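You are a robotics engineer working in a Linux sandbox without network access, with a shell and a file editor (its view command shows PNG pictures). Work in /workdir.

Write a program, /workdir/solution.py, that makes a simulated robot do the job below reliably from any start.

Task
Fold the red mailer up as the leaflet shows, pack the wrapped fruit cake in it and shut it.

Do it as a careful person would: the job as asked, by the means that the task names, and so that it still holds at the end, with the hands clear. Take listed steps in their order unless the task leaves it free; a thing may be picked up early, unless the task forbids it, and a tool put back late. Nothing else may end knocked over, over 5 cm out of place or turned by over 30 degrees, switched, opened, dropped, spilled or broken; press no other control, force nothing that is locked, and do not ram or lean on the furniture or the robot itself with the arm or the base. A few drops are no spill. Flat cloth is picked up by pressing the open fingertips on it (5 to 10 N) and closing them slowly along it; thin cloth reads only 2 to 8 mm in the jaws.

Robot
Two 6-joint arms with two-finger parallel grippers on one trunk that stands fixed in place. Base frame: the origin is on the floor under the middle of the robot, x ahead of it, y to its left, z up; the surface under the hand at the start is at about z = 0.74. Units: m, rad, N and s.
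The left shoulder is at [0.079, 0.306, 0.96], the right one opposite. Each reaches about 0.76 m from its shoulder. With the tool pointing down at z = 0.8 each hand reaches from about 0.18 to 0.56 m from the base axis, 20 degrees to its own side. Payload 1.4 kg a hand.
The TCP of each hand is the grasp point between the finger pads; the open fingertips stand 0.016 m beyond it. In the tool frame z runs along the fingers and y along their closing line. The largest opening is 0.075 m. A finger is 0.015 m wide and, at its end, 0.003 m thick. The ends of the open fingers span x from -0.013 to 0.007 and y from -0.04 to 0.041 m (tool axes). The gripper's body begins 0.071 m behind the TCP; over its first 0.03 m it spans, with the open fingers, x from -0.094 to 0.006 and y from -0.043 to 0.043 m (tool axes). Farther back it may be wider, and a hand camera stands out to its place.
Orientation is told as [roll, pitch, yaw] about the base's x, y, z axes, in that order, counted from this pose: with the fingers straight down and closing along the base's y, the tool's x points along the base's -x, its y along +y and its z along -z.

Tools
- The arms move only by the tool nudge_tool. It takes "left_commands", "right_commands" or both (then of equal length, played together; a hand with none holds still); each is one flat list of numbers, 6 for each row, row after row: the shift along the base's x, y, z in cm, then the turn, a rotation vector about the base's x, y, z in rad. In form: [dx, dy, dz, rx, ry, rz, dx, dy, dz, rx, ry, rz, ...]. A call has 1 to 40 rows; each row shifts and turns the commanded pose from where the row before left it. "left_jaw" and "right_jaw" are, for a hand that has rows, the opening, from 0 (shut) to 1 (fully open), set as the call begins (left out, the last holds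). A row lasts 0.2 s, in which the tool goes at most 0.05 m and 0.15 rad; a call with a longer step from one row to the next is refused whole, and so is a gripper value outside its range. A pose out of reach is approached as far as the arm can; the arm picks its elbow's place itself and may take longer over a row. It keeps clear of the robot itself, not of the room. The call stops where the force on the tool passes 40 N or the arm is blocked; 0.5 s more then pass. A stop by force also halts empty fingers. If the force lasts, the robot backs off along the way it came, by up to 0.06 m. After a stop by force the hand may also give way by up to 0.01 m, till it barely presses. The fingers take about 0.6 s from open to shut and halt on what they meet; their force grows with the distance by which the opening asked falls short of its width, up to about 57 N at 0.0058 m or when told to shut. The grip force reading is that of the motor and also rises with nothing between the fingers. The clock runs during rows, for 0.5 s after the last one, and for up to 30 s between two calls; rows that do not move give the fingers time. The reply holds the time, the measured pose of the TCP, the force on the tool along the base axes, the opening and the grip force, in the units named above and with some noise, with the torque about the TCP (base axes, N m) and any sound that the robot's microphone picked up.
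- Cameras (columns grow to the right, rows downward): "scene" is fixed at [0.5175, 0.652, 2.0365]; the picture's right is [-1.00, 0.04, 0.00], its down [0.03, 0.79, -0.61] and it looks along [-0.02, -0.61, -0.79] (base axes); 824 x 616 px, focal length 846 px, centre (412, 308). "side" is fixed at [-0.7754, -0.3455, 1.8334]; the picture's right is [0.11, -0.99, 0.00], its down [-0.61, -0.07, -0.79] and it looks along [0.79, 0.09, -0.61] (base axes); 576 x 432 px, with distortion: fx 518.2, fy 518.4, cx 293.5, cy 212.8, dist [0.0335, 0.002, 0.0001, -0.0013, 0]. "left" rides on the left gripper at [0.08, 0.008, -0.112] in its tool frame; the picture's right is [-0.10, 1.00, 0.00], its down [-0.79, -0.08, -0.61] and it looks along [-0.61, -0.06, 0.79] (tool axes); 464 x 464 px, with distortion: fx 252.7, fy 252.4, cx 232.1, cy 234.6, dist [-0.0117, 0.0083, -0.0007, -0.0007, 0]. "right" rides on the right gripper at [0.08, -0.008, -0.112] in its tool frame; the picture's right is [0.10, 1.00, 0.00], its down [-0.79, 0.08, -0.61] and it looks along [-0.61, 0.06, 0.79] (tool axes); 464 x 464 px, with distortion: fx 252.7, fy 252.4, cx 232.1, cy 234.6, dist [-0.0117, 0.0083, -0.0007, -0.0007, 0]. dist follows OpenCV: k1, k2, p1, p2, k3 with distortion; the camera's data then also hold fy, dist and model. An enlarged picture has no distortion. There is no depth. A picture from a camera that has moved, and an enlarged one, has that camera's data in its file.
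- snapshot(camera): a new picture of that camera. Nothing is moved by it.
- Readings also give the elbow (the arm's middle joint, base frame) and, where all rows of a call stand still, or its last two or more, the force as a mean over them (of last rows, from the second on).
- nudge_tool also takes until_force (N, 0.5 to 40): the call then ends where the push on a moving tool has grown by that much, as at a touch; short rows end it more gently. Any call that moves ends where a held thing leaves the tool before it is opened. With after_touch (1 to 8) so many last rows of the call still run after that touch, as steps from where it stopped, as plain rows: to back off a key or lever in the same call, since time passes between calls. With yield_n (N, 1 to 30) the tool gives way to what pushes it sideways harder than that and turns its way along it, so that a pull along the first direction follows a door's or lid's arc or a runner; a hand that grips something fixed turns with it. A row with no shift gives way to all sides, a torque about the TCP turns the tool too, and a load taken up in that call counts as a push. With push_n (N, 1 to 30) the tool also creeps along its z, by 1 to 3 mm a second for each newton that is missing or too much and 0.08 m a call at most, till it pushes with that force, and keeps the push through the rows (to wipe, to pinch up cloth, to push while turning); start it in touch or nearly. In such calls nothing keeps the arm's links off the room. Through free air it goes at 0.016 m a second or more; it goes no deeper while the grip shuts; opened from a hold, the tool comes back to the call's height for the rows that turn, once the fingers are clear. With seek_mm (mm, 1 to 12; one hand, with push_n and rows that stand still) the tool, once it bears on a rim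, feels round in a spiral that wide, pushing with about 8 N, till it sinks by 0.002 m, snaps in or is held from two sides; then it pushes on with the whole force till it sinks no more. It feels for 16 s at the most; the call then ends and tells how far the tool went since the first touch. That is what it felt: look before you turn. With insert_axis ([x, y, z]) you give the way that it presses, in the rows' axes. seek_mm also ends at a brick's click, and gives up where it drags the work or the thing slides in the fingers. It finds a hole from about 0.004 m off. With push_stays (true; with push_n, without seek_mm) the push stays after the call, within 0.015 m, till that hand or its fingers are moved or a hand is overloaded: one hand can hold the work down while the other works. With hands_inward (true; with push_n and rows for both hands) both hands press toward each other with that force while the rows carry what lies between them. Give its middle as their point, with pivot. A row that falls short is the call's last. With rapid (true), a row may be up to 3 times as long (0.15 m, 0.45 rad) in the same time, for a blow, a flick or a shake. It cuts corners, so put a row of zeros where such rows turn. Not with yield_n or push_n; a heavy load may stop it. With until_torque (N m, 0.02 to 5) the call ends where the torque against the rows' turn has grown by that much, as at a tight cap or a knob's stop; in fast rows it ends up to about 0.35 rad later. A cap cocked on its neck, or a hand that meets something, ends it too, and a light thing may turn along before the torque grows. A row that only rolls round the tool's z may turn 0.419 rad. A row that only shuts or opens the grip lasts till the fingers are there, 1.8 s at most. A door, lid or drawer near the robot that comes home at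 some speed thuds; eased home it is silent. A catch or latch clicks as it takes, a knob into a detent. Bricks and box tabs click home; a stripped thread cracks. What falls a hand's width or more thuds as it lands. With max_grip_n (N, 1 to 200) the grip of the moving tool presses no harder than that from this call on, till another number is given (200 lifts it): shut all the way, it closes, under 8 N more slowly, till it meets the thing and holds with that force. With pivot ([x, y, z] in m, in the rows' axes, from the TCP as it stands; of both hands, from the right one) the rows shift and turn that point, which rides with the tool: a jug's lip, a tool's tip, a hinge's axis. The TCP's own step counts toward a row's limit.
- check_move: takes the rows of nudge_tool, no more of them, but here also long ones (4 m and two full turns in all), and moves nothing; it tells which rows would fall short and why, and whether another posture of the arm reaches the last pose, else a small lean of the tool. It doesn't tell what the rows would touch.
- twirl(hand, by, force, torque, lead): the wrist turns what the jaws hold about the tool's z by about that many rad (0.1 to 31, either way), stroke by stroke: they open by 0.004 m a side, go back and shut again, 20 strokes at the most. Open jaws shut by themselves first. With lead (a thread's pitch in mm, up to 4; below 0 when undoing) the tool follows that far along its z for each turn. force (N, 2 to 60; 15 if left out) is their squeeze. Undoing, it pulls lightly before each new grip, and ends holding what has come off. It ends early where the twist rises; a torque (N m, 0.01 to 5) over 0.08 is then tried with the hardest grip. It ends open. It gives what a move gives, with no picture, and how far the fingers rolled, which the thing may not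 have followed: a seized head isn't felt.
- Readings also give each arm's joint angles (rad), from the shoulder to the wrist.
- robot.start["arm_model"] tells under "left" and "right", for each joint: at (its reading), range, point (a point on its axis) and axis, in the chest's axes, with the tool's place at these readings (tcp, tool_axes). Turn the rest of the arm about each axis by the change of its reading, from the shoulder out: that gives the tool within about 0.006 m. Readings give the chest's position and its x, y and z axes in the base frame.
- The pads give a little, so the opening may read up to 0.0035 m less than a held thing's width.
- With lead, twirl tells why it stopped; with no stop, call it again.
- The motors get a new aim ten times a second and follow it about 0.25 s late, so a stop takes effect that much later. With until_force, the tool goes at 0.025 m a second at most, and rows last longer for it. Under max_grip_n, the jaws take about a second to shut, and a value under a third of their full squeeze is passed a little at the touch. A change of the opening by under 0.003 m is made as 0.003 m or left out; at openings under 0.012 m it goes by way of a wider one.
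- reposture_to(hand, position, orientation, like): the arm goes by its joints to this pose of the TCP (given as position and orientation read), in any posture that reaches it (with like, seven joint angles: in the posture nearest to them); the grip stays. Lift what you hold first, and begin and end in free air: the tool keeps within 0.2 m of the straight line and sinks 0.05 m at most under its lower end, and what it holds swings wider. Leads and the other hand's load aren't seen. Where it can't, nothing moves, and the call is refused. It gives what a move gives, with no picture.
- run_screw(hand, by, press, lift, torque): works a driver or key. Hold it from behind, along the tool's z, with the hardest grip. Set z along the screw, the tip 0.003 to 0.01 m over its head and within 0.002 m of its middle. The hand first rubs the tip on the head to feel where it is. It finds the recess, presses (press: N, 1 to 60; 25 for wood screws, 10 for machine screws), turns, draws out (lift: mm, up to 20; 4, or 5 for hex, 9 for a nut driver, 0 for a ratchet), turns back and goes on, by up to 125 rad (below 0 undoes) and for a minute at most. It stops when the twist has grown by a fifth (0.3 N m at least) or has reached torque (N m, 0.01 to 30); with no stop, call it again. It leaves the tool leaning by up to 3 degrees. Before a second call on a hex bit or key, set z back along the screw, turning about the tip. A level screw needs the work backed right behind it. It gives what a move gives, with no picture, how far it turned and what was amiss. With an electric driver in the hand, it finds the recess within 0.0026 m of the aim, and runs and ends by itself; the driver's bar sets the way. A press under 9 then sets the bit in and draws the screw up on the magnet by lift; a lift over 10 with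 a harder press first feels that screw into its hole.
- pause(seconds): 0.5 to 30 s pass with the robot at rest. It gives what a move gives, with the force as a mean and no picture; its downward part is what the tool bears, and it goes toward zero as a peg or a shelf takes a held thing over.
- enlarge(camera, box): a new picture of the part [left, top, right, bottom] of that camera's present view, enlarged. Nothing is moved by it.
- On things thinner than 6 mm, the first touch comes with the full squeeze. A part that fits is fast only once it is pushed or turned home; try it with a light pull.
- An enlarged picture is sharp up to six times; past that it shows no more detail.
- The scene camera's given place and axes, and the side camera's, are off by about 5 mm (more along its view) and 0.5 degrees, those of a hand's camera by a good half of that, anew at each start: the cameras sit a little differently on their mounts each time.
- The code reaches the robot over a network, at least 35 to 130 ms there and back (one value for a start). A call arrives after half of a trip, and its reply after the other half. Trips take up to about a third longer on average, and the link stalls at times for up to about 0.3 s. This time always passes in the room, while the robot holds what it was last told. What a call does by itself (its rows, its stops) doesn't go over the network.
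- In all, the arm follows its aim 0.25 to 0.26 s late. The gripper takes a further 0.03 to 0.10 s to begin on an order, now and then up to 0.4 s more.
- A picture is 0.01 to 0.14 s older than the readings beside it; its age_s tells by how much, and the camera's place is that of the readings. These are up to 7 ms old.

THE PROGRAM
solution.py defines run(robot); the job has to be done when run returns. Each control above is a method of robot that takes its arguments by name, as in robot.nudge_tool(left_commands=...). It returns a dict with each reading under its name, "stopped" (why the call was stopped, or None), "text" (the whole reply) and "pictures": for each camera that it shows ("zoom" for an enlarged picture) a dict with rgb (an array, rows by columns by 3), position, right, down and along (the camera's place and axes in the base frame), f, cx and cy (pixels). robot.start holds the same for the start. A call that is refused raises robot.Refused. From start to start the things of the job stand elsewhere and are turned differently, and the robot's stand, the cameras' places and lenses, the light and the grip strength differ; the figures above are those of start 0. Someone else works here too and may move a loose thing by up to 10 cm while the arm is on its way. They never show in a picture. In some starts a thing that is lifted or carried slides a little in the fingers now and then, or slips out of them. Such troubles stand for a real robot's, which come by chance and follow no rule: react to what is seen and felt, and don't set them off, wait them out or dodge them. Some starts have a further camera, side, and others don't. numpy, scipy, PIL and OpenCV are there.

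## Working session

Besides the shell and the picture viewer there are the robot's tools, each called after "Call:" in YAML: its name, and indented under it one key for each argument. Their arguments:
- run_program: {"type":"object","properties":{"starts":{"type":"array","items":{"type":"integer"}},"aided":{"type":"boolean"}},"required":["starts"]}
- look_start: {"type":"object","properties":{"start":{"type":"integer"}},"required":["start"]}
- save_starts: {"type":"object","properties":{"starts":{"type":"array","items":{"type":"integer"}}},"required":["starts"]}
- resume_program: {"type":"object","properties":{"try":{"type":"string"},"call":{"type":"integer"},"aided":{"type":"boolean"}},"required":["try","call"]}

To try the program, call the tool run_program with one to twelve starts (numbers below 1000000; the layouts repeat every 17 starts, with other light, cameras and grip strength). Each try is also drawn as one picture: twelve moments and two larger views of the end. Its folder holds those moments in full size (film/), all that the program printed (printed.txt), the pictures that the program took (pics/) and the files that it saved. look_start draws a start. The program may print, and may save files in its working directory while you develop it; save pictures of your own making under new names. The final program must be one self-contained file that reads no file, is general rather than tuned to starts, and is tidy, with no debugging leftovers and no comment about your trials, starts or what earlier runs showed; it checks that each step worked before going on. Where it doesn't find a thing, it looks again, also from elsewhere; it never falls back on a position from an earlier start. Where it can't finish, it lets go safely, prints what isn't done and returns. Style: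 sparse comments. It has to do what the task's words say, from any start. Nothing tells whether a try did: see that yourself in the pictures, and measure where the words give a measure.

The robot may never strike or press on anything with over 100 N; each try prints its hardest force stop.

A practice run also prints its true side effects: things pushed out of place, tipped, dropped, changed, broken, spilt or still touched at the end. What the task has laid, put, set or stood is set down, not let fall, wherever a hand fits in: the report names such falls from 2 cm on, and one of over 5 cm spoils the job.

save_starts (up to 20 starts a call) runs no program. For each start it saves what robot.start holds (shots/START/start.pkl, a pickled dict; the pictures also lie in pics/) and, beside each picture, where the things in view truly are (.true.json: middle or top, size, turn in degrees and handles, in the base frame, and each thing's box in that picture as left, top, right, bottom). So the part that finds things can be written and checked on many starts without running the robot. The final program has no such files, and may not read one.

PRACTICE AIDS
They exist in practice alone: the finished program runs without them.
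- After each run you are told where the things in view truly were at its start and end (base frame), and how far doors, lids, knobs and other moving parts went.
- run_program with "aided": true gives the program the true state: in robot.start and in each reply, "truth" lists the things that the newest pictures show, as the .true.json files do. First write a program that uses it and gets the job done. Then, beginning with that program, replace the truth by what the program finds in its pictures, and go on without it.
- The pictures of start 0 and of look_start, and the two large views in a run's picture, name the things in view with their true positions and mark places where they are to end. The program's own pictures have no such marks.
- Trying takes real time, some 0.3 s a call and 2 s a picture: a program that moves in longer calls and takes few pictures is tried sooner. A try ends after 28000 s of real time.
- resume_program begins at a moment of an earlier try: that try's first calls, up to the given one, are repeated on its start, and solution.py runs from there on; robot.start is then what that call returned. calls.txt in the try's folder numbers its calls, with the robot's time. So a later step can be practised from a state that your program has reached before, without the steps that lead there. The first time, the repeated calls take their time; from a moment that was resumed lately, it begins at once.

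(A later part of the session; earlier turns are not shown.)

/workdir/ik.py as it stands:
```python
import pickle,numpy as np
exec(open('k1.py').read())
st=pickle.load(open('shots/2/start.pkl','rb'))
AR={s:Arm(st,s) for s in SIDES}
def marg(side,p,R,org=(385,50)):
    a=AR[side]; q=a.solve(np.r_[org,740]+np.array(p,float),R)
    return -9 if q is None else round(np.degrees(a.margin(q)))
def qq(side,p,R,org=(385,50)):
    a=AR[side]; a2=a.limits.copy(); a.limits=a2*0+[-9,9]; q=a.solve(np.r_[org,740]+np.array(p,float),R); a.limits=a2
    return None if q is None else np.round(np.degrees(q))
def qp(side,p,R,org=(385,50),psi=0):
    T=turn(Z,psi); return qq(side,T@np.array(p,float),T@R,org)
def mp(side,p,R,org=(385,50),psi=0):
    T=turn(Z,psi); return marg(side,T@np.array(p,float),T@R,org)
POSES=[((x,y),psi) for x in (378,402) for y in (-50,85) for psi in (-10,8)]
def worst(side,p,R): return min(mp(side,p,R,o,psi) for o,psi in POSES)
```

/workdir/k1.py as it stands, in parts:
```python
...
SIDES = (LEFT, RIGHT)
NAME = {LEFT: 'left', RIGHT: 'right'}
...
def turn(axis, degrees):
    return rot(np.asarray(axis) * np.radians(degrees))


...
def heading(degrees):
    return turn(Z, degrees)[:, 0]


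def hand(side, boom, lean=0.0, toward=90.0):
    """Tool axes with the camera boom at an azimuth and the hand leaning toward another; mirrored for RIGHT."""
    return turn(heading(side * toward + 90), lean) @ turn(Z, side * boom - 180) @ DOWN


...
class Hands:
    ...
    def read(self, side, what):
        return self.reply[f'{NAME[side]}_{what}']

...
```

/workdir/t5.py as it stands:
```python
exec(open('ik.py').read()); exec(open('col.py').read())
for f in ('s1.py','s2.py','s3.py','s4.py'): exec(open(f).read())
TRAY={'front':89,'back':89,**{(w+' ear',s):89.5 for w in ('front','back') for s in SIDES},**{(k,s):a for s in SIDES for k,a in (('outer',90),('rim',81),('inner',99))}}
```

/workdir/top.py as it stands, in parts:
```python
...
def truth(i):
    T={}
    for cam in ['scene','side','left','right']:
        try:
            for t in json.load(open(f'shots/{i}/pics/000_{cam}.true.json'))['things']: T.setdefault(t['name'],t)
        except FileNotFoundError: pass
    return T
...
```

Call:
resume_program:
  try: "058_start2"
  call: 201
  aided: true

```text
start 2: the program ran to its end; ended at 564 s after 37 calls; force stops 0; side effects: none; picture: runs/064_start2/film.png
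truly, at the start (base frame, m): red mailer middle [0.37, -0.065, 0.741], turned -117.0 degrees; wrapped fruit cake middle [0.632, 0.167, 0.759], turned 20.0 degrees; red mailer inside top [0.374, -0.066, 0.743], turned -117.0 degrees; red mailer left front ear middle [0.35, 0.095, 0.741], turned to -0.0 degrees (shut 90.0, open 0.0); red mailer right outer wall middle [0.306, -0.189, 0.741], turned to 0.0 degrees (shut 90.0, open 0.0); red mailer right front ear middle [0.228, -0.14, 0.741], turned to -0.0 degrees (shut 90.0, open 0.0); red mailer right wall top middle [0.29, -0.22, 0.741], turned to 0.0 degrees (shut 90.0, open 0.0); red mailer front wall middle [0.288, -0.022, 0.741], turned to 0.0 degrees (shut 90.0, open 0.0); red mailer right inner wall middle [0.275, -0.25, 0.741], turned to 0.0 degrees (shut 90.0, open 0.0); red mailer right back ear middle [0.391, -0.224, 0.741], turned to 0.0 degrees (shut 90.0, open 0.0); red mailer left outer wall middle [0.435, 0.06, 0.741], turned to 0.0 degrees (shut 90.0, open 0.0); red mailer left wall top middle [0.451, 0.091, 0.741], turned to 0.0 degrees (shut 90.0, open 0.0); red mailer back wall middle [0.453, -0.107, 0.741], turned to -0.0 degrees (shut 90.0, open 0.0); red mailer left inner wall middle [0.466, 0.121, 0.741], turned to 0.0 degrees (shut 90.0, open 0.0); red mailer right lid wing middle [0.48, -0.256, 0.741], turned to 0.0 degrees (shut 90.0, open 0.0); red mailer lid middle [0.534, -0.149, 0.741], turned to -0.0 degrees (shut 90.0, open 0.0)
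truly, at the end (base frame, m): red mailer middle [0.391, 0.074, 0.741], turned -100.0 degrees; wrapped fruit cake middle [0.394, 0.073, 0.762], turned -100.0 degrees; red mailer right wall top middle [0.372, -0.03, 0.805], turned to 82.4 degrees (shut 90.0, open 0.0); red mailer right lid wing middle [0.373, -0.021, 0.78], turned to 92.1 degrees (shut 90.0, open 0.0); red mailer right inner wall middle [0.372, -0.026, 0.774], turned to 96.9 degrees (shut 90.0, open 0.0); red mailer right outer wall middle [0.371, -0.033, 0.773], turned to 89.6 degrees (shut 90.0, open 0.0); red mailer right front ear middle [0.338, -0.023, 0.772], turned to 89.5 degrees (shut 90.0, open 0.0); red mailer right back ear middle [0.405, -0.035, 0.771], turned to 89.6 degrees (shut 90.0, open 0.0); red mailer lid middle [0.391, 0.074, 0.803], turned to 90.2 degrees (shut 90.0, open 0.0); red mailer left wall top middle [0.41, 0.177, 0.805], turned to 80.7 degrees (shut 90.0, open 0.0); red mailer tuck flap middle [0.333, 0.085, 0.774], turned to 89.4 degrees (shut 90.0, open 0.0); red mailer front wall middle [0.33, 0.085, 0.773], turned to 89.6 degrees (shut 90.0, open 0.0); red mailer left lid wing middle [0.408, 0.17, 0.78], turned to 89.0 degrees (shut 90.0, open 0.0); red mailer left inner wall middle [0.409, 0.174, 0.775], turned to 98.6 degrees (shut 90.0, open 0.0); red mailer left outer wall middle [0.41, 0.181, 0.773], turned to 89.6 degrees (shut 90.0, open 0.0); red mailer back wall middle [0.451, 0.063, 0.773], turned to 90.8 degrees (shut 90.0, open 0.0)
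truly, parts that move: red mailer left front ear turns from 90 (shut) to 0 (open) degrees: -0 at the start, -0 to -0 on the way, -0 at the end; red mailer right outer wall turns from 90 (shut) to 0 (open) degrees: 0 at the start, 0 to 90.4 on the way, 89.6 at the end; red mailer right front ear turns from 90 (shut) to 0 (open) degrees: -0 at the start, -0 to 90 on the way, 89.5 at the end; red mailer right wall top turns from 90 (shut) to 0 (open) degrees: 0 at the start, 0 to 82.4 on the way, 82.4 at the end; red mailer front wall turns from 90 (shut) to 0 (open) degrees: 0 at the start, 0 to 90.9 on the way, 89.6 at the end; red mailer right inner wall turns from 90 (shut) to 0 (open) degrees: 0 at the start, 0 to 97.2 on the way, 96.9 at the end; red mailer right back ear turns from 90 (shut) to 0 (open) degrees: 0 at the start, 0 to 90 on the way, 89.6 at the end; red mailer left outer wall turns from 90 (shut) to 0 (open) degrees: 0 at the start, 0 to 89.6 on the way, 89.6 at the end
press r[-3 -113 60] e[-3 -8 -5] F[-1 -4 24] w0.0/40 box[0 0 1] -0/0 Lr=81 Li=99 Lo=90 Lw=88 fr=91 Rw=92 Rr=82 Ro=90 Rfe=90 Ri=97 Rbe=90 ba=89
over flap l[43 68 246] e[0 0 -1] F[-2 1 -2] w64.3/0
gripped l[52 54 205] e[-4 -1 -2] F[0 0 2] w2.2/32 box[1 0 1] -0/0 li=3 fl=15
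creased l[109 55 167] e[1 0 1] F[-4 2 2] w2.2/33 li=-28 ba=84 fl=112
relaxed l[40 55 193] e[-1 0 -3] F[0 1 0] w2.2/32 box[2 0 2] -0/0 li=-2 ba=91 fl=61
let go l[-5 71 223] e[0 -1 1] F[1 -1 0] w49.9/0 box[2 0 1] -0/0
behind l[91 -18 163] e[1 -3 0] F[0 0 1] w0.0/43
lid l[18 -18 155] e[2 -3 0] F[5 -1 0] w0.0/43 li=26
lid l[-24 -17 116] e[1 -2 -1] F[1 -1 1] w0.0/43 li=58
lid l[-37 -16 80] e[2 -1 1] F[0 1 2] w0.0/43 li=81
eased l[9 -16 152] e[1 -1 1] F[-1 1 0] w0.0/43 li=50
on flap l[-59 -16 137] e[1 -1 1] F[0 0 0] w0.0/43
(60, 70) 57 70 [31.9 -16.1 0.7] [3 -1 0] [1.7 0.0 -1.3]
(64, 80) 61 78 [31.5 -14.9 0.6] [3 0 1] [3.3 0.0 -1.7]
(61, 90) 60 88 [30.6 -14.1 1.1] [4 1 0] [4.9 0.0 -2.1]
(57, 100) 56 98 [30.6 -14.2 1.3] [5 1 1] [6.4 0.0 -2.8]
(57, 108) 57 108 [30.5 -14.2 1.1] [7 1 1] [7.7 0.0 -3.1]
(64, 108) 63 111 [30.9 -13.9 0.5] [8 1 3] [7.9 0.0 -2.6]
(72, 105) 71 110 [30.1 -14.7 0.6] [9 0 5] [7.7 0.0 -1.9]
eased l[-73 -18 76] e[3 -3 0] F[1 1 0] w0.0/43 r[-3 -112 59] e[-3 -7 -6] F[0 -7 26] w0.0/40 box[2 1 1] -0/0 li=73 ba=89 fl=101
off l[-73 -1 134] e[2 -1 -1] F[0 -1 -2] w0.0/43
down l[-45 -1 73] e[0 -1 -1] F[0 0 2] w0.0/43 li=87 fl=92
shut l[-51 1 64] e[-3 1 -5] F[1 -1 2] w0.0/43 li=90 fl=90
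eased l[-47 -2 86] e[1 -2 -1] F[1 0 -2] w0.0/43 ba=91
up l[-68 60 159] e[2 0 -1] F[-1 0 -2] w0.0/43
end
```

View /workdir/runs/064_start2/film.png

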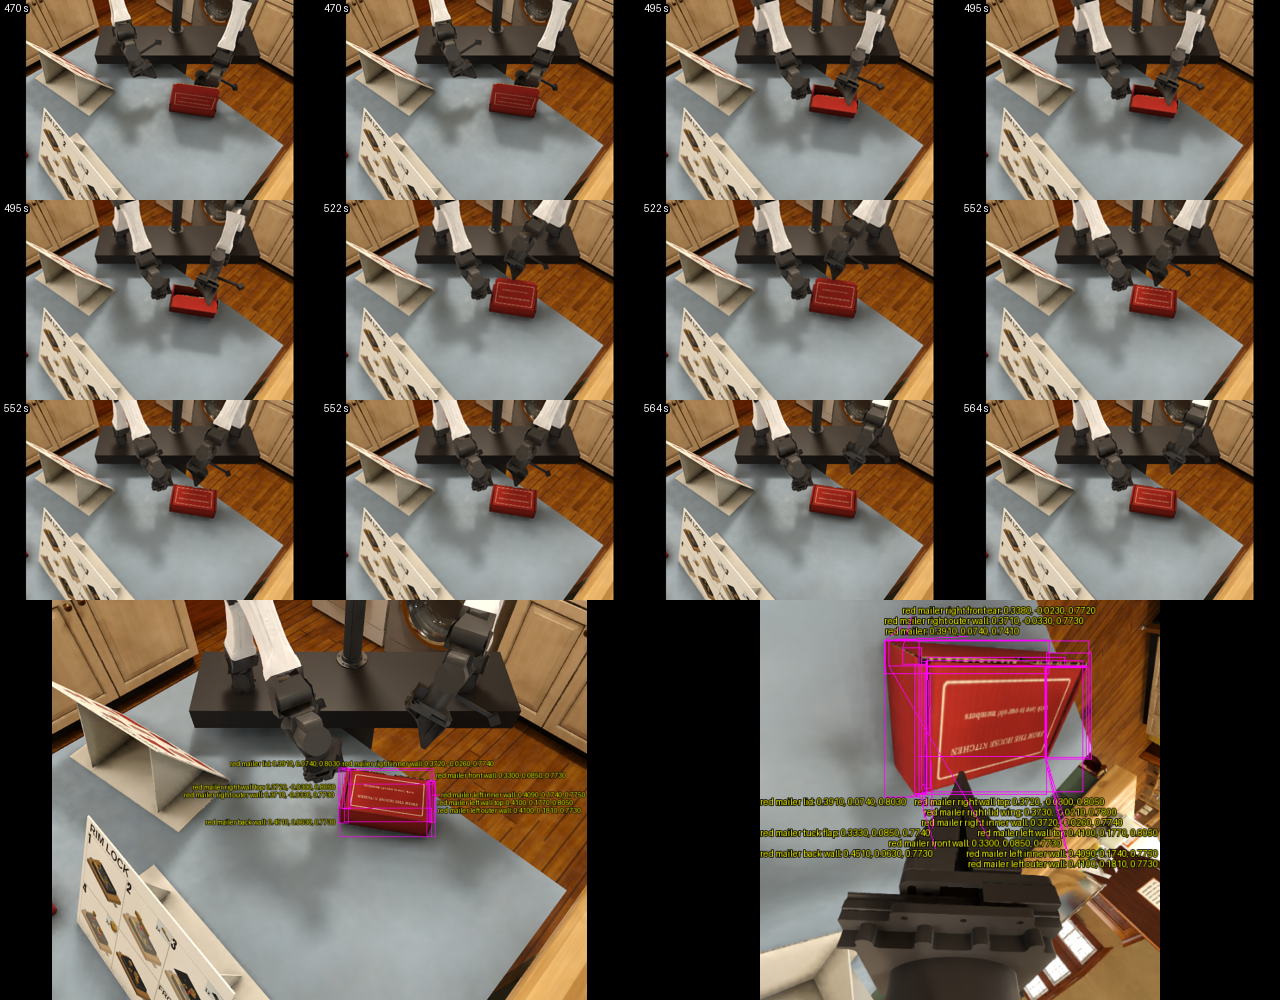

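```bash
cd /workdir
mkdir -p old/phys && cp k1.py s[1-7].py dev.py old/phys/; cat vis0.py calfit.py; sed -n 1,60p lib0.py; cat top.py mont.py
```

```text
from lib0 import *
def half_outline():
    return [(-124,0.0),]
H=[(-113.5,0),(-115,5.5),(-119,9.3),(-124,10.6),(-124,105),(-122,105),(-120.3,136),(-106.5,161),(-68,161),(-64.3,157),(-62.7,157),(-62.7,171.3),(-58.7,171.3),(-55.8,237.5),(-44,237.5),(-42,240.5),(-22,240.5),(-20,237.5),
   (20,237.5),(22,240.5),(42,240.5),(44,237.5),(55.8,237.5),(58.7,171.3),(62.7,171.3),(62.7,157),(64.3,157),(68,161),(106.5,161),(120.3,136),(122,105),(124.5,105),(124.5,96.6),(127,96.6),(128,104),(133,115),(143,126),(158,138),(177,149.7),(218,149.7),(236.5,96.6),(243.5,96.6),(243.5,91.6),(277,91.6),(286,90),(293,85),(297.5,78),(299,70),(299,0)]
OUT=np.array(H+[(x,-y) for x,y in H[-2:0:-1]])/1000
SLOTS=[np.array([(a,b),(a,d),(c,d),(c,b)])/1000 for a,c in ((-45,-19.5),(19.5,45)) for b,d in ((98.6,103.3),(-103.3,-98.6))]
def samples(step=0.005):
    P=[];N=[]
    for a,b in zip(OUT,np.roll(OUT,-1,0)):
        L=np.linalg.norm(b-a)
        if L<0.007: continue
        t=(b-a)/L; n=max(1,int(L/step))
        for k in range(n):
            p=a+t*L*(k+.5)/n
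            if abs(abs(p[0])-0.0627)<0.001 and abs(p[1])<0.163: continue
            P.append(p);N.append([-t[1],t[0]])
    return np.array(P),np.array(N)
def redness(rgb):
    f=rgb.astype('f4'); return (f[...,0]-f[...,1])/(f.sum(2)+30)
def moved(c,x,piv=None):
    c=dict(c); Q=rot(x[3:6]); piv=c['position'] if piv is None else piv
    c['position']=Q@(c['position']-piv)+piv+x[:3]
    for k in ('right','down','along'): c[k]=Q@c[k]
    return c
def samp(im,uv):
    return cv2.remap(im,(uv[...,0]).astype('f4'),(uv[...,1]).astype('f4'),cv2.INTER_LINEAR,borderMode=cv2.BORDER_CONSTANT,borderValue=np.nan)
def fit_cam(c,cen,psi,mask=None,x=None,off=0.0):
    P,N=samples(); R=Rz(psi)
    W=np.c_[P,np.full(len(P),0.743)]@R.T+np.r_[cen,0]; W2=W+0.001*np.c_[N,0*N[:,0]]@R.T
    f=c['rgb'].astype('f4'); red=cv2.GaussianBlur(f[...,0]-f[...,1],(0,0),0.7); rn=redness(c['rgb'])
    if mask is not None: red[mask]=np.nan
    x=np.zeros(6) if x is None else x
    for rng in (25,18,12,8,5,4,4,4):
        cc=moved(c,x); uv=project(cc,W)-off; Tg=project(cc,W+0.001*np.c_[-N[:,1],N[:,0],0*N[:,0]]@R.T)-off-uv
        n=np.c_[Tg[:,1],-Tg[:,0]]; n/=np.linalg.norm(n,axis=1)[:,None]; n*=np.sign(((project(cc,W2)-off-uv)*n).sum(1))[:,None]
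        s=np.arange(-rng-2,rng+2.1,0.5); pr=samp(red,uv[:,None]+s[None,:,None]*n[:,None])
        g=pr[:,:-4]-pr[:,4:]; g=np.nan_to_num(g,nan=-1); k=np.clip(g.argmax(1),1,g.shape[1]-2); i=np.arange(len(k))
        a,b,d=g[i,k-1],g[i,k],g[i,k+1]; sub=np.clip(0.5*(a-d)/np.minimum(a-2*b+d,-1e-6),-1,1)
        e=s[k+2]+0.5*sub; ok=(b>20)&(a>0)&(d>0)&((W-cc['position'])@cc['along']>0.03)
        tgt=uv+e[:,None]*n
        for it in range(4):
            F=lambda x:((project(moved(c,x),W)-off-tgt)*n).sum(1)[ok]
            r=F(x); J=np.array([(F(x+1e-5*np.eye(6)[j])-r)/1e-5 for j in range(6)]).T
            w=1/(1+(r/max(0.6,rng/5))**2); Lm=np.diag([1/0.02**2]*3+[1/0.08**2]*3)
            x=x-np.linalg.solve(J.T@(J*w[:,None])+Lm,J.T@(w*r)+Lm@x)
    return x,ok.sum(),np.median(np.abs(r)),np.mean(np.abs(r)<1)
def grip_mask(rgb):
    f=cv2.GaussianBlur(rgb.astype('f4'),(0,0),1); m=((np.abs(f[...,0]-f[...,2])<25)&(f.max(2)<105)&(f[...,0]>=f[...,2]-2)).astype('u1'); m[:170]=0
    return cv2.dilate(m,np.ones((7,7)))>0
def draw(c,cen,psi):
    im=c['rgb'][...,::-1].copy()
    for poly in [OUT]+SLOTS:
        Q=np.vstack([a+(b-a)*np.linspace(0,1,10)[:,None] for a,b in zip(poly,np.roll(poly,-1,0))])
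        W=np.c_[Q,np.full(len(Q),0.743)]@Rz(psi).T+np.r_[cen,0]
        cv2.polylines(im,[np.int32(project(c,W)*16)],True,(0,255,0),1,cv2.LINE_AA,4)
    return im
if __name__=='__main__':
    from mont import mont
    log,cal=pickle.load(open('runs/005_start2/log.pkl','rb'))
    ims=[];res=[]
    for h,cmd,r,sn in cal:
        c=sn['pictures'][h]; x,n,med,fr=fit_cam(c,[0.37,-0.065],-27,grip_mask(c['rgb']))
        p,R=pose(r,h); dp=rot(x[3:])@(p-c['position'])+c['position']+x[:3]-p
        print(h[0],'track',np.round((p-cmd[0])*1000),'dTCP',np.round(dp*1000,1),'drot',np.round(np.degrees(x[3:]),1),'tool',np.round(R.T@np.degrees(x[3:]),1),n,round(med,2),round(fr,2),np.round(joints(r,h),2))
        ims.append(draw(moved(c,x),[0.37,-0.065],-27)); res.append((h,joints(r,h),p,R,dp,x[3:]))
    pickle.dump(res,open('cal2.pkl','wb'))
    mont(ims[:4]+ims[10:14],'v/m.png',4,480)
from lib0 import *
np.set_printoptions(precision=1,suppress=True,linewidth=200)
res=pickle.load(open('cal2.pkl','rb')); s=pickle.load(open('shots/2/start.pkl','rb'))
for h in ('right','left'):
    A=Arm(s,h); rows=[];b=[]; prev=None
    for hh,q,p,R,dp,dr in res:
        if hh!=h: continue
        J=A.jac(q); M=np.zeros((6,6)); M[:3,:3]=R; M[3:,3:]=R
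        W=np.diag([1,1,1,.2,.2,.2])
        print(' dq',np.degrees(np.linalg.solve(J,np.r_[dp,dr])), 'dir',None if prev is None else np.sign(np.round(q-prev,2))); prev=q
        rows.append(W@np.c_[J,M]); b.append(W@np.r_[dp,dr])
    Am=np.vstack(rows); b=np.concatenate(b); L=np.diag([.001/.05]*6+[.001/.003]*3+[.001/.006]*3)
    x=np.linalg.lstsq(np.vstack([Am,L]),np.r_[b,np.zeros(12)],rcond=None)[0]
    print(h,np.degrees(x[:6]),x[6:9]*1000,np.degrees(x[9:])); print((b-Am@x).reshape(-1,6)*[1000,1000,1000,286,286,286])
import numpy as np, pickle, time, cv2
from scipy.spatial.transform import Rotation as Ro
DOWN=np.diag([-1.,1,-1])
def E(*a): return Ro.from_euler('xyz',a,degrees=True).as_matrix()@DOWN
def rot(v): return Ro.from_rotvec(v).as_matrix()
def rvec(R): return Ro.from_matrix(R).as_rotvec()
def pose(r,h): return np.array(r[h+'_position']), Ro.from_euler('xyz',r[h+'_orientation']).as_matrix()@DOWN
def Rz(d): return rot([0,0,np.radians(d)])
def Ry(d): return rot([0,np.radians(d),0])
def Rx(d): return rot([np.radians(d),0,0])
IDX=[0,1,3,4,5,6]
class Arm:
    def __init__(s,start,h):
        m=start['arm_model'][h]; c=np.array(start['chest position'])
        s.at=np.array(m['at'])[IDX]; s.lim=np.array(m['range'])[IDX]
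        s.pt=np.array(m['point'])[IDX]+c; s.ax=np.array(m['axis'])[IDX]; s.ax/=np.linalg.norm(s.ax,axis=1)[:,None]
        s.tcp=np.array(m['tcp'])+c; s.R=Ro.from_matrix(np.array(m['tool_axes']).T).as_matrix()
    def chain(s,q):
        R=np.eye(3); t=np.zeros(3); P=[];A=[]
        for i in range(6):
            p=R@s.pt[i]+t; a=R@s.ax[i]; P.append(p);A.append(a)
            Q=cv2.Rodrigues(a*(q[i]-s.at[i]))[0]; R=Q@R; t=Q@(t-p)+p
        return R@s.tcp+t,R@s.R,np.array(P),np.array(A)
    def fk(s,q): return s.chain(q)[:2]
    def jac(s,q):
        p,R,P,A=s.chain(q); return np.vstack([np.cross(A,p-P).T,A.T])
    def ik(s,p,R,q0=None,it=40):
        q=np.array(s.at if q0 is None else q0,float)
        for _ in range(it):
            p1,R1,P,A=s.chain(q); e=np.r_[p-p1,0.2*cv2.Rodrigues(R@R1.T)[0].ravel()]
            if np.linalg.norm(e)<2e-4: break
            J=np.vstack([np.cross(A,p1-P).T,0.2*A.T])
            d=np.linalg.solve(J.T@J+1e-4*np.eye(6),J.T@e); d*=min(1,0.5/np.abs(d).max())
            q=np.clip(q+d,s.lim[:,0],s.lim[:,1])
        return q,np.linalg.norm(e)
def joints(r,h): return np.array(r[h+'_joint angles'])[IDX]
def project(c,P):
    d=np.asarray(P)-c['position']; z=d@c['along']; x=d@c['right']/z; y=d@c['down']/z
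    if 'dist' in c:
        k1,k2,p1,p2,k3=c['dist']; r2=x*x+y*y; g=1+r2*(k1+r2*(k2+r2*k3))
        x,y=x*g+2*p1*x*y+p2*(r2+2*x*x),y*g+p1*(r2+2*y*y)+2*p2*x*y
    return np.stack([x*c['f']+c['cx'],y*c.get('fy',c['f'])+c['cy']],-1)
class Mover:
    def __init__(s,robot):
        s.robot=robot; s.r=robot.start; s.cmd={h:pose(s.r,h) for h in ('left','right')}
    def go(s,step=0.03,turn=0.12,hold=0,kw=None,**tg):
        n=1; kw=dict(kw or {})
        for h,(p,R) in tg.items():
            n=max(n,int(np.ceil(np.linalg.norm(np.array(p)-s.cmd[h][0])/step)),int(np.ceil(np.linalg.norm(rvec(R@s.cmd[h][1].T))/turn)))
        for h,(p,R) in tg.items():
            row=list((np.array(p)-s.cmd[h][0])/n*100)+list(rvec(R@s.cmd[h][1].T)/n)
            kw[h+'_commands']=[float(x) for x in row]*n+[0]*6*hold
            s.cmd[h]=(np.array(p,float),R)
        s.r=s.robot.nudge_tool(**kw)
        if s.r['stopped']: print('STOP',s.r['stopped'])
        return s.r
    def zoom(s,p,w=150,cam='scene'):
        u,v=project(s.robot.start['pictures'][cam],p)
        return s.robot.enlarge(camera=cam,box=[int(u-w*2/3),int(v-w/2),int(u+w*2/3),int(v+w/2)])
from lib0 import *
from mont import mont
import json,sys
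def truth(i):
    T={}
    for cam in ['scene','side','left','right']:
        try:
            for t in json.load(open(f'shots/{i}/pics/000_{cam}.true.json'))['things']: T.setdefault(t['name'],t)
        except FileNotFoundError: pass
    return T
def top(c,z,k=400,x0=-0.2,x1=1.0,y0=-0.8,y1=0.6):
    X,Y=np.meshgrid(np.arange(x1,x0,-1/k),np.arange(y1,y0,-1/k),indexing='ij')
    uv=project(c,np.dstack([X,Y,X*0+z])).astype('f4')
    im=cv2.remap(c['rgb'][...,::-1],uv[...,0],uv[...,1],cv2.INTER_LINEAR)
    for x in np.arange(x0,x1,.1): cv2.line(im,(0,int((x1-x)*k)),(9999,int((x1-x)*k)),(0,255,0) if abs(x)<.01 else (0,130,130))
    for y in np.arange(y0,y1,.1): cv2.line(im,(int((y1-y)*k),0),(int((y1-y)*k),9999),(0,255,0) if abs(y)<.01 else (0,130,130))
    return im
if __name__=='__main__':
    S=lambda i:pickle.load(open(f'shots/{i}/start.pkl','rb'))['pictures']
    ims=[top(S(i)['scene'],0.893,x1=0.4) for i in (6,2,13)]
    a=np.hstack(ims)
    ims=[top(S(i)['scene'],0.74) for i in (9,2,13,0,5,14)]
    cv2.imwrite('v/m.png',np.vstack([a,np.hstack(ims[:3]),np.hstack(ims[3:])]))
import cv2,glob,sys,numpy as np
def mont(files,out,cols=3,w=600,label=True):
    ims=[]
    for f in files:
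        im=cv2.imread(f) if isinstance(f,str) else f
        s=min(w/im.shape[1],w*0.75/im.shape[0]) if im.shape[0]!=im.shape[1] else w*0.75/im.shape[0]
        im=cv2.resize(im,None,fx=s,fy=s,interpolation=cv2.INTER_AREA if s<1 else cv2.INTER_CUBIC)
        c=np.zeros((int(w*.75)+1,w+1,3),np.uint8); c[:im.shape[0],:im.shape[1]]=im
        if label and isinstance(f,str): cv2.putText(c,f.split('/')[-1][:-4],(3,14),0,0.5,(0,255,255),1)
        ims.append(c)
    while len(ims)%cols: ims.append(ims[0]*0)
    cv2.imwrite(out,np.vstack([np.hstack(ims[i:i+cols]) for i in range(0,len(ims),cols)]))
if __name__=='__main__':
    mont(sys.argv[3:],'v/m.png',int(sys.argv[1]),int(sys.argv[2]))
```

```bash
cd /workdir && python3 mont.py 4 480 $(for i in 0 1 2 3 4 5 6 7 8 9 10 11 12 13 14 15; do echo shots/$i/pics/000_scene.png; done) && cp v/m.png v/scenes.png && python3 mont.py 6 420 $(for i in 0 1 3 4 5 7 9 11 12 13 14 16; do echo shots/$i/pics/000_left.png shots/$i/pics/000_right.png; done) && cp v/m.png v/hands.png; python3 - <<'E'
import pickle,numpy as np
for i in range(17):
    s=pickle.load(open(f'/workdir/shots/{i}/start.pkl','rb')); c=s['pictures']['scene']
    print(i,np.round(c['position'],2),round(c['f']),'side' in s['pictures'] and np.round(s['pictures']['side']['position'],2),s['left_position'],s['right_position'])
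E
```

```text
0 [0.52 0.65 2.04] 846 [-0.78 -0.35  1.83] [0.2991, 0.3978, 0.9728] [0.3169, -0.2351, 1.0008]
1 [0.02 0.52 1.66] 685 [ 0.88 -0.3   1.81] [0.3082, 0.3762, 0.9516] [0.2767, -0.2808, 1.0004]
2 [ 0.99 -0.08  1.66] 672 [0.3  0.79 1.27] [0.3116, 0.1186, 0.9902] [0.3081, -0.1292, 0.9911]
3 [-0.57 -0.21  1.51] 585 [0.53 0.7  1.51] [0.2906, 0.4151, 0.9722] [0.3537, -0.2345, 0.9521]
4 [0.44 0.64 1.47] 846 [0.57 1.26 1.87] [0.31, 0.3667, 0.9499] [0.3507, -0.3254, 0.9519]
5 [0.65 0.44 1.73] 664 [-0.62 -0.37  1.99] [0.3033, 0.3846, 0.9503] [0.2746, -0.2832, 1.016]
6 [-0.94 -0.68  2.1 ] 846 [-0.43 -0.44  1.61] [0.3514, 0.4881, 0.9513] [0.3453, -0.1922, 0.9517]
7 [0.3  0.54 1.68] 788 [-0.97 -0.47  2.23] [0.2835, 0.4258, 0.997] [0.2896, -0.1655, 1.0181]
8 [0.5  0.9  1.83] 846 [-0.37 -0.26  1.74] [0.3737, 0.4516, 0.9504] [0.2809, -0.1808, 1.0112]
9 [0.69 0.42 1.68] 574 [1.03 0.96 2.1 ] [0.3043, 0.3801, 0.9484] [0.2858, -0.2729, 1.0218]
10 [-0.66 -0.51  1.95] 830 [ 0.93 -0.11  1.8 ] [0.2799, 0.4346, 1.0058] [0.2959, -0.1553, 0.9953]
11 [ 0.23 -1.06  1.44] 716 [ 0.06 -1.7   1.8 ] [0.2814, 0.4304, 1.0008] [0.333, -0.2117, 0.9514]
12 [-0.67 -0.75  1.61] 846 [ 1.07 -0.26  1.5 ] [0.304, 0.1368, 1.0079] [0.3199, -0.0968, 0.9522]
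13 [0.93 0.99 1.58] 846 [0.41 0.63 1.69] [0.3161, 0.5357, 0.9524] [0.2672, -0.4515, 1.0189]
14 [0.76 1.02 1.73] 846 [0.34 1.15 2.27] [0.3064, 0.5447, 0.9511] [0.2724, -0.4427, 0.9808]
15 [0.48 0.65 1.57] 648 [-0.99 -0.26  2.06] [0.2652, 0.4599, 1.0035] [0.2575, -0.4662, 0.9515]
16 [-0.43 -0.34  1.59] 729 [ 1.05 -0.05  1.44] [0.2615, 0.0809, 0.9911] [0.2904, -0.1648, 0.9802]
```

View /workdir/v/scenes.png

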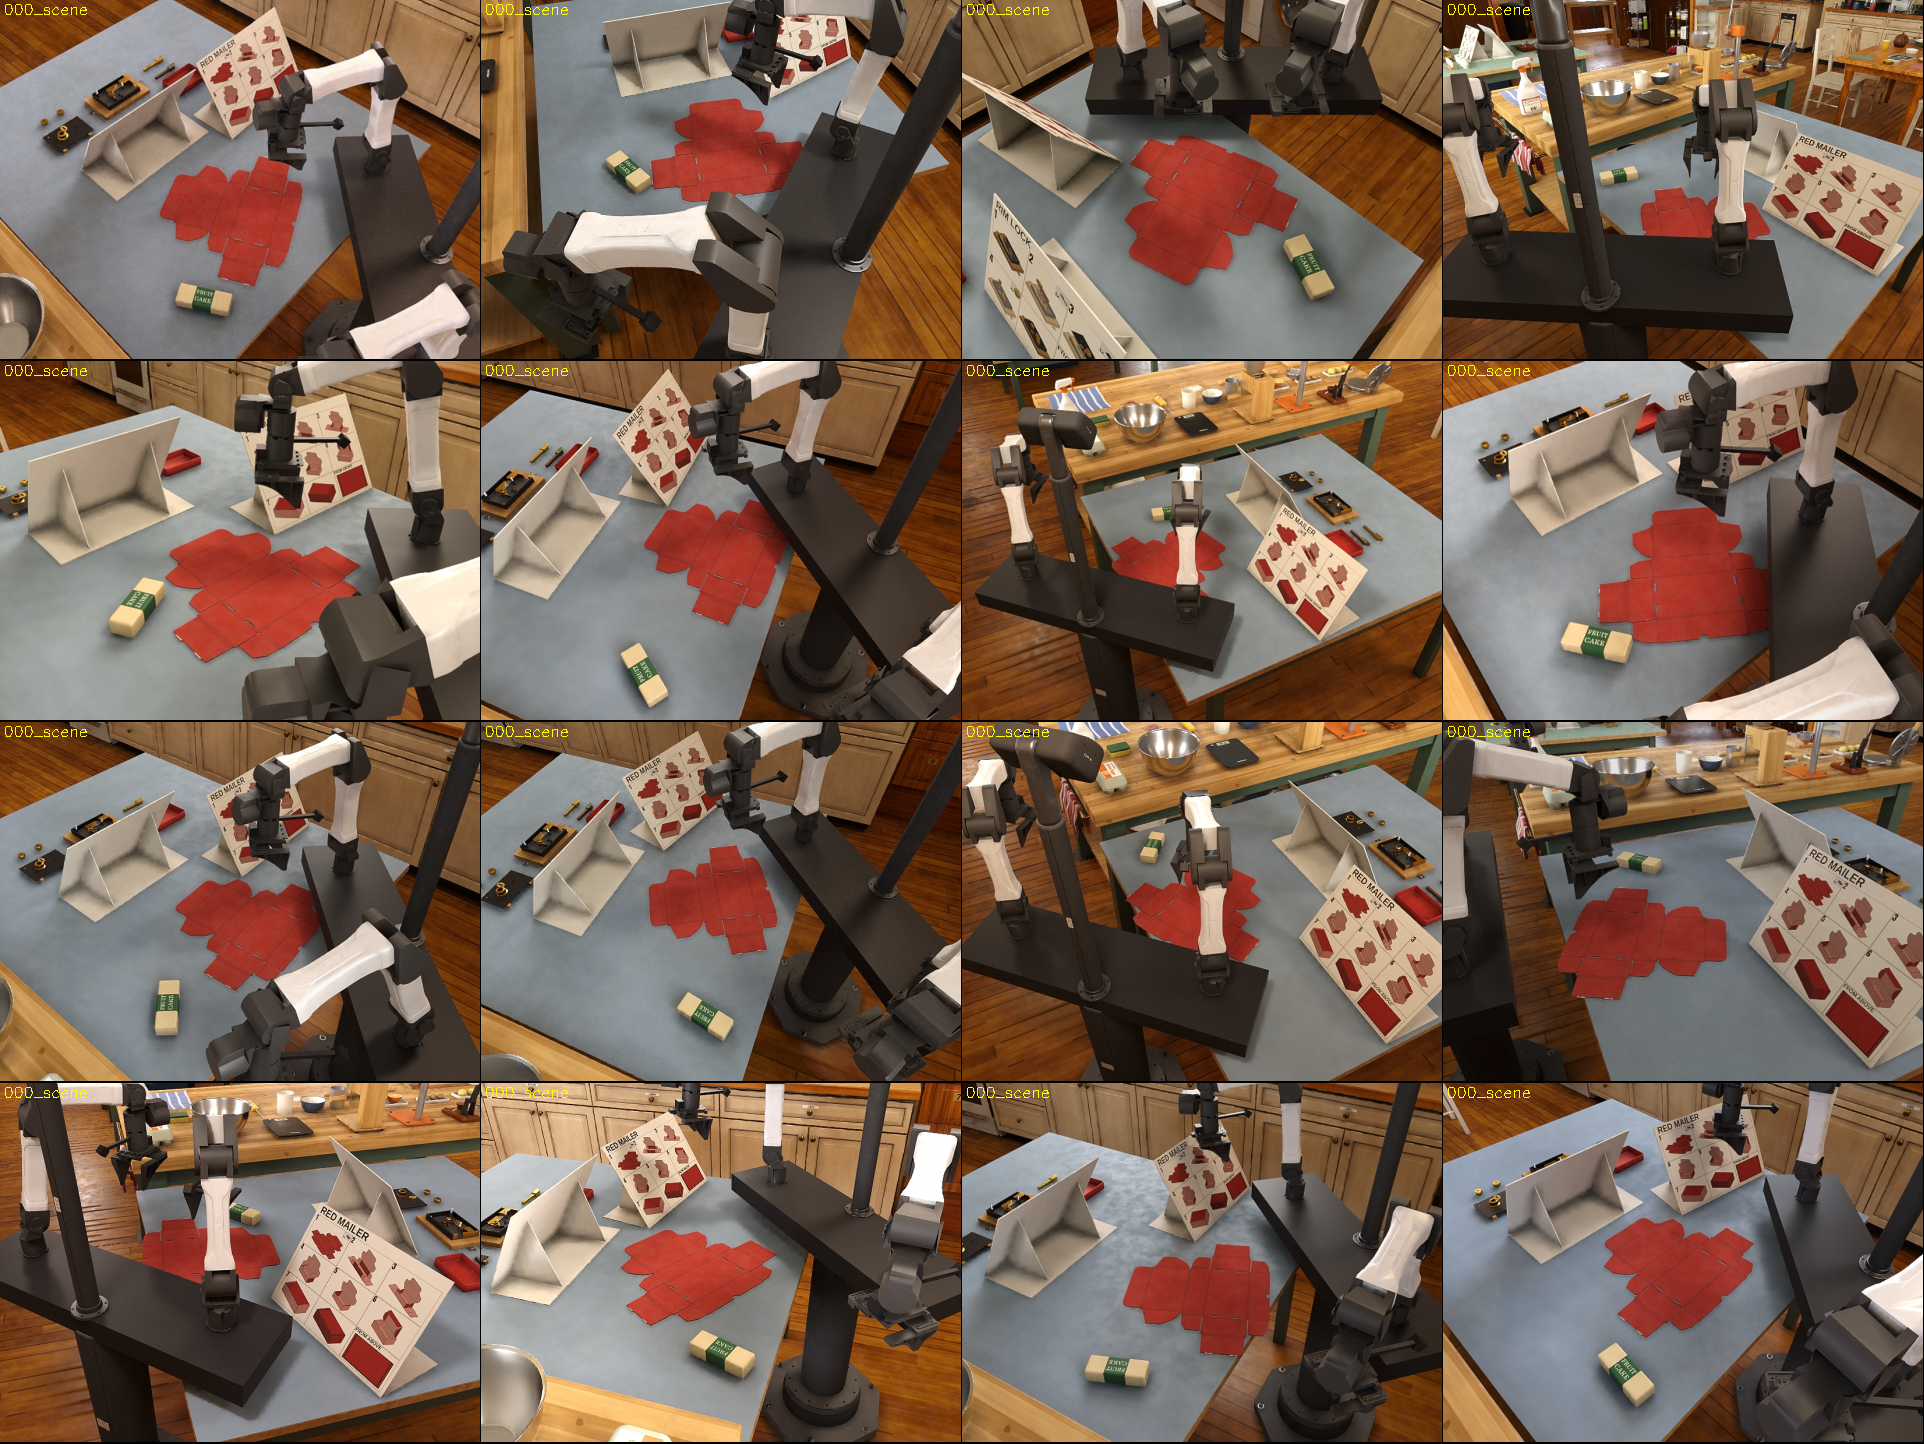

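View /workdir/v/hands.png

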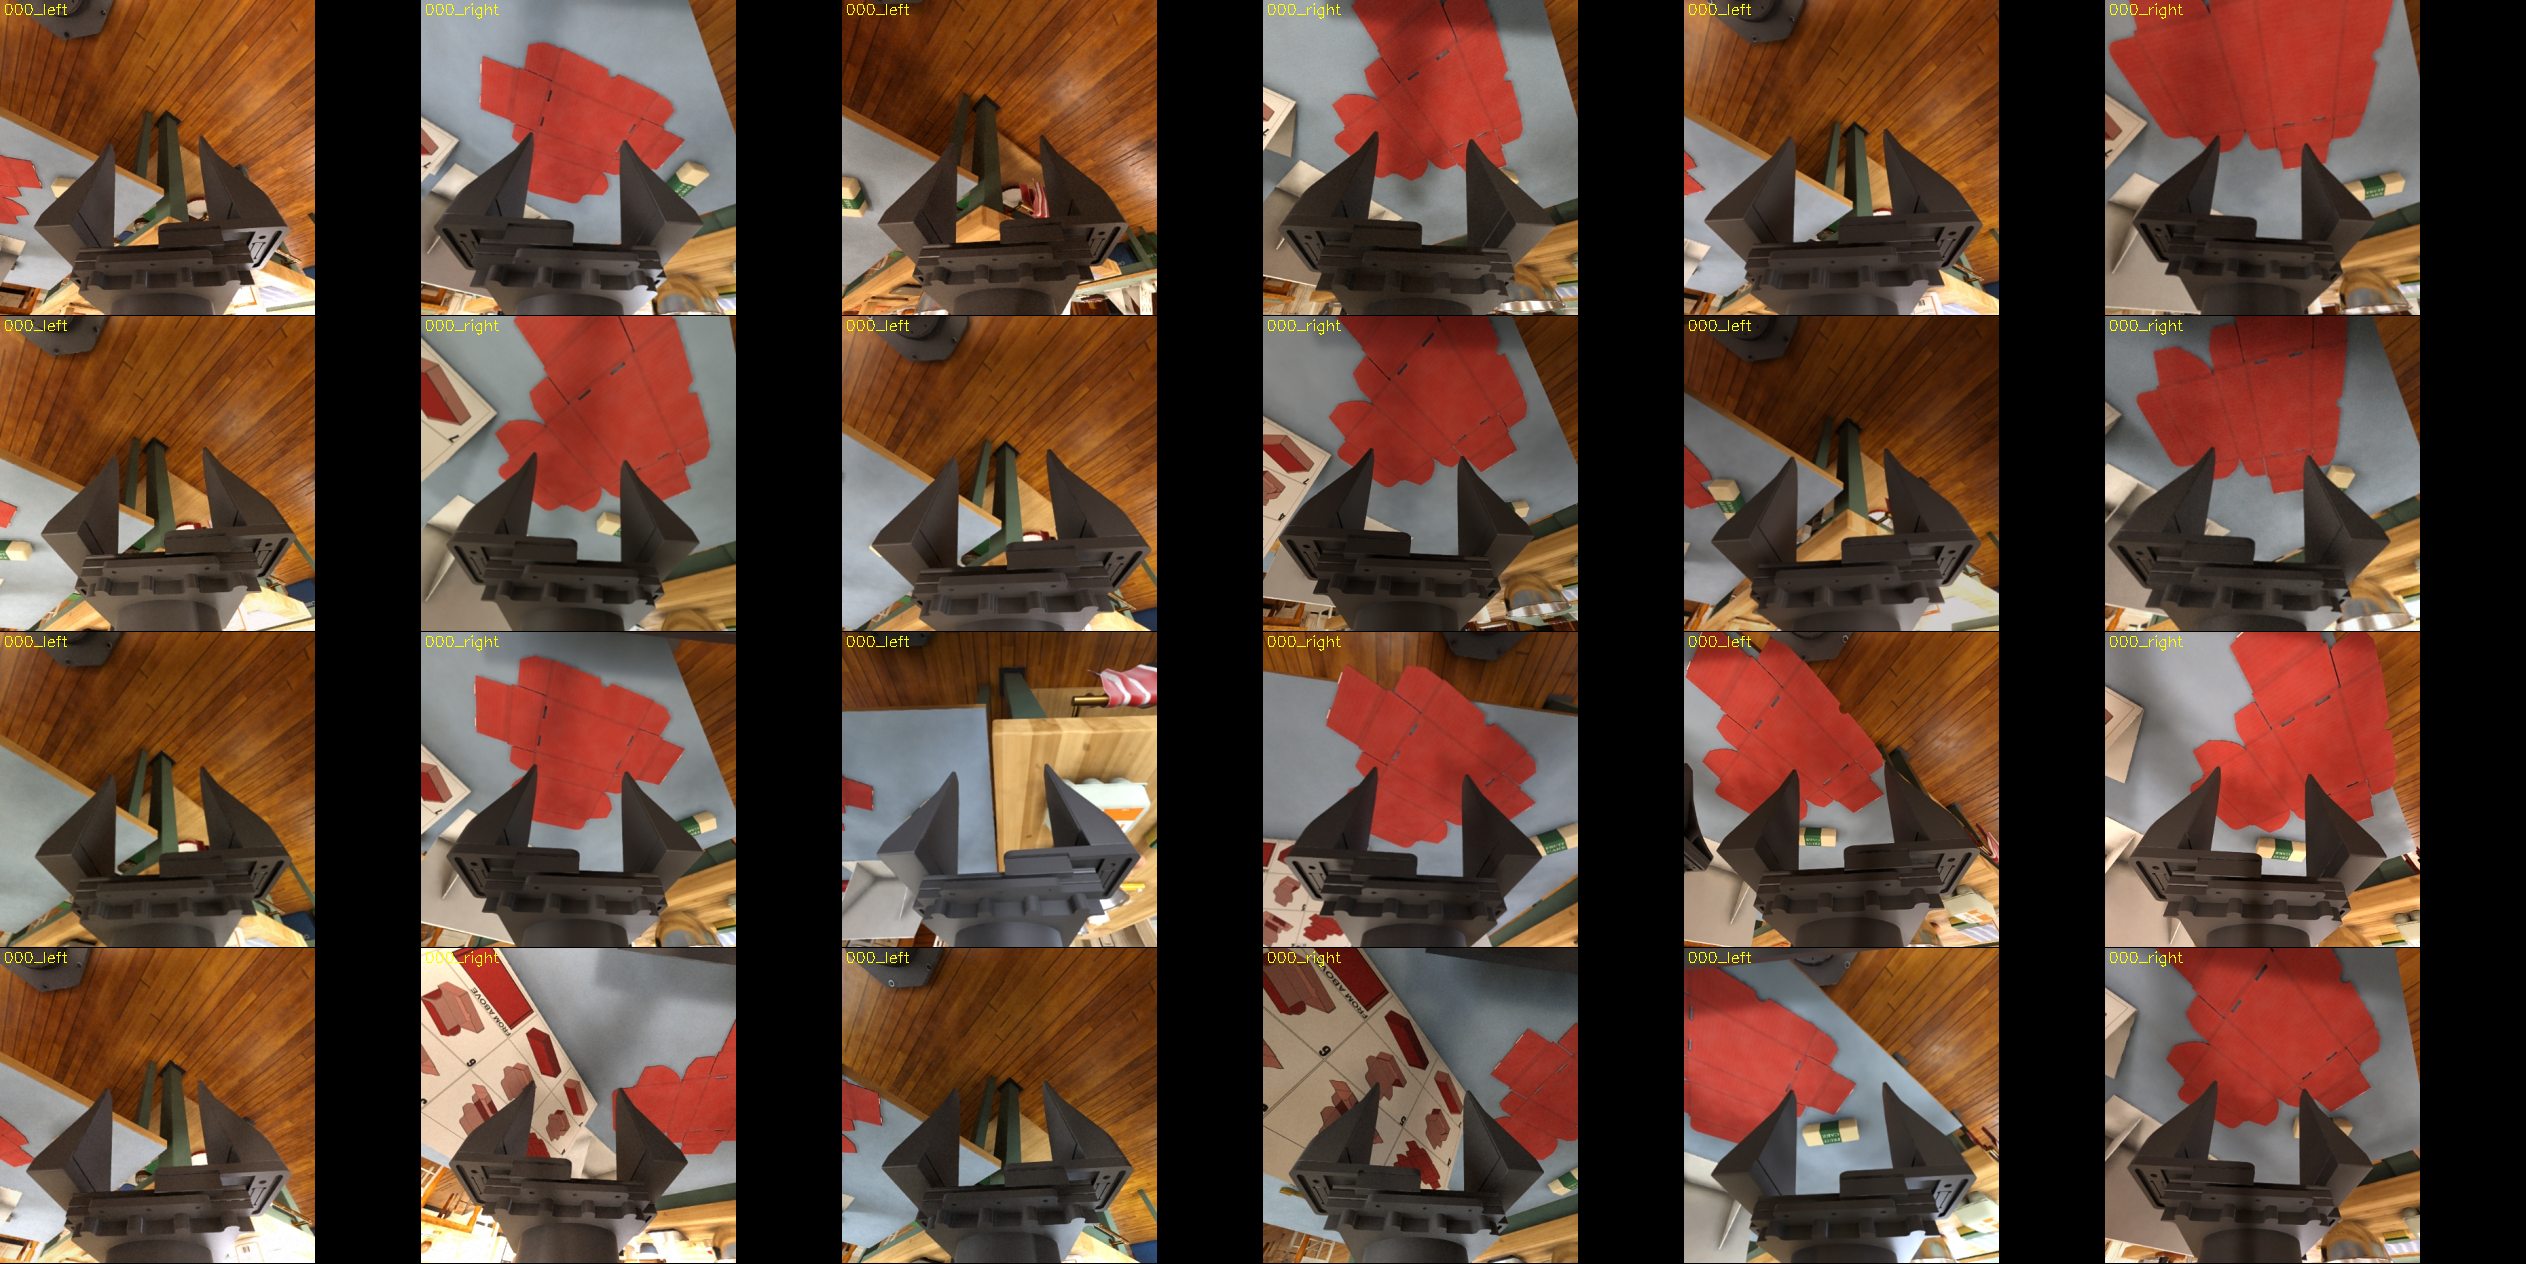

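```bash
cd /workdir
cat > lays.py <<'E'
LAY=[((430,-214),-18,(595,74),165),((358,-214),-53,(609,-36),161),((370,-65),-27,(632,167),20),((341,-158),-76,(635,112),115),((393,-225),-47,(688,-159),73),((300,-205),-46,(687,44),-79),((331,-74),-28,(676,14),-59),((331,-106),-77,(541,62),173),((315,-165),-41,(610,103),-93),((348,-250),-14,(607,118),-55),((370,-122),-16,(666,137),6),((434,-155),-28,(615,187),133),((383,39),-51,(694,6),-96),((450,-54),-75,(561,253),-61),((388,-13),-22,(745,204),-23),((429,-88),-44,(598,229),130),((302,-111),-35,(535,40),-85)]
ROOM=[(200,710,735,-30),(200,665,630,-90),(93,763,440,-10),(200,770,660,0),(250,710,610,-70),(195,710,665,-50),(160,840,620,50),(115,665,600,-70),(155,710,565,-55),(196,718,750,-20),(210,738,640,-40),(305,410,700,-350),(120,835,430,40),(88,811,620,70),(145,860,500,100),(90,810,565,70),(100,725,500,-55)]
E
cat > t6.py <<'E'
exec(open('t5.py').read()); from lays import *
for i,(b,psi,c,yaw) in enumerate(LAY):
    o=[]
    for cross in (0,10,20,30):
        best=None
        for s in SIDES:
            for a in (yaw,yaw+180):
                for lean in range(0,51,5):
                    for cr in (cross,-cross):
                      for sh in (0,25):
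                        R=turn(heading(a),cr)@hand(s,s*a,lean,s*a); p=np.r_[c,20]+sh*heading(a)
                        m=min(marg(s,p+h*Z,R,(0,0)) for h in (0,45))
                        if m>=6 and (best is None or lean+sh/5<best[0]): best=(lean+sh/5,NAME[s][0],lean,sh,m)
        o.append(best and best[1:])
    print(i,c,yaw,o)
E
python3 t6.py; python3 - <<'E'
import pickle
log,cal=pickle.load(open('/workdir/runs/005_start2/log.pkl','rb'))
h,cmd,r,sn=cal[0]; print([k for k in sn]); print(sn.get('right_joint angles'),r['right_joint angles'],sn['pictures'].keys(),r['right_orientation'])
E
```

```text
0 (595, 74) 165 [('l', 20, 25, 34), ('l', 20, 25, 38), ('l', 15, 25, 24), ('l', 15, 25, 28)]
1 (609, -36) 161 [('l', 35, 25, 42), ('r', 25, 25, 39), ('r', 15, 25, 40), ('r', 5, 25, 34)]
2 (632, 167) 20 [('l', 25, 25, 36), ('l', 15, 25, 26), ('l', 10, 25, 31), ('l', 5, 25, 33)]
3 (635, 112) 115 [('l', 35, 25, 36), ('l', 20, 25, 24), ('l', 10, 25, 27), ('l', 5, 25, 42)]
4 (688, -159) 73 [None, ('r', 50, 25, 29), ('r', 25, 25, 30), ('r', 10, 25, 37)]
5 (687, 44) -79 [None, None, ('l', 40, 25, 25), ('l', 25, 25, 36)]
6 (676, 14) -59 [('l', 50, 25, 36), ('l', 40, 25, 24), ('l', 35, 25, 35), ('l', 30, 25, 41)]
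7 (541, 62) 173 [('l', 10, 25, 22), ('l', 5, 25, 17), ('l', 5, 25, 26), ('l', 0, 25, 17)]
8 (610, 103) -93 [None, ('l', 20, 25, 22), ('l', 0, 0, 15), ('l', 0, 0, 15)]
9 (607, 118) -55 [('l', 20, 25, 24), ('l', 15, 25, 33), ('l', 5, 25, 24), ('l', 0, 25, 27)]
10 (666, 137) 6 [('l', 30, 25, 31), ('l', 25, 25, 24), ('l', 25, 25, 43), ('l', 20, 25, 35)]
11 (615, 187) 133 [('l', 20, 25, 31), ('l', 10, 25, 24), ('l', 5, 25, 29), ('l', 0, 25, 31)]
12 (694, 6) -96 [None, None, None, ('r', 40, 25, 32)]
13 (561, 253) -61 [('l', 0, 25, 13), ('l', 0, 0, 28), ('l', 0, 0, 45), ('l', 0, 0, 61)]
14 (745, 204) -23 [('l', 45, 25, 34), ('l', 45, 25, 44), ('l', 40, 25, 36), ('l', 40, 25, 44)]
15 (598, 229) 130 [('l', 15, 25, 26), ('l', 5, 25, 25), ('l', 0, 0, 22), ('l', 0, 0, 40)]
16 (535, 40) -85 [('l', 15, 25, 19), ('l', 0, 25, 20), ('l', 0, 0, 36), ('l', 0, 0, 54)]
['stopped', 'text', 'taken', 'pictures']
None [0.571, 0.559, 0.0, 1.426, 1.155, 1.571, 0.569] dict_keys(['right']) [0.002, -0.002, 0.002]
```

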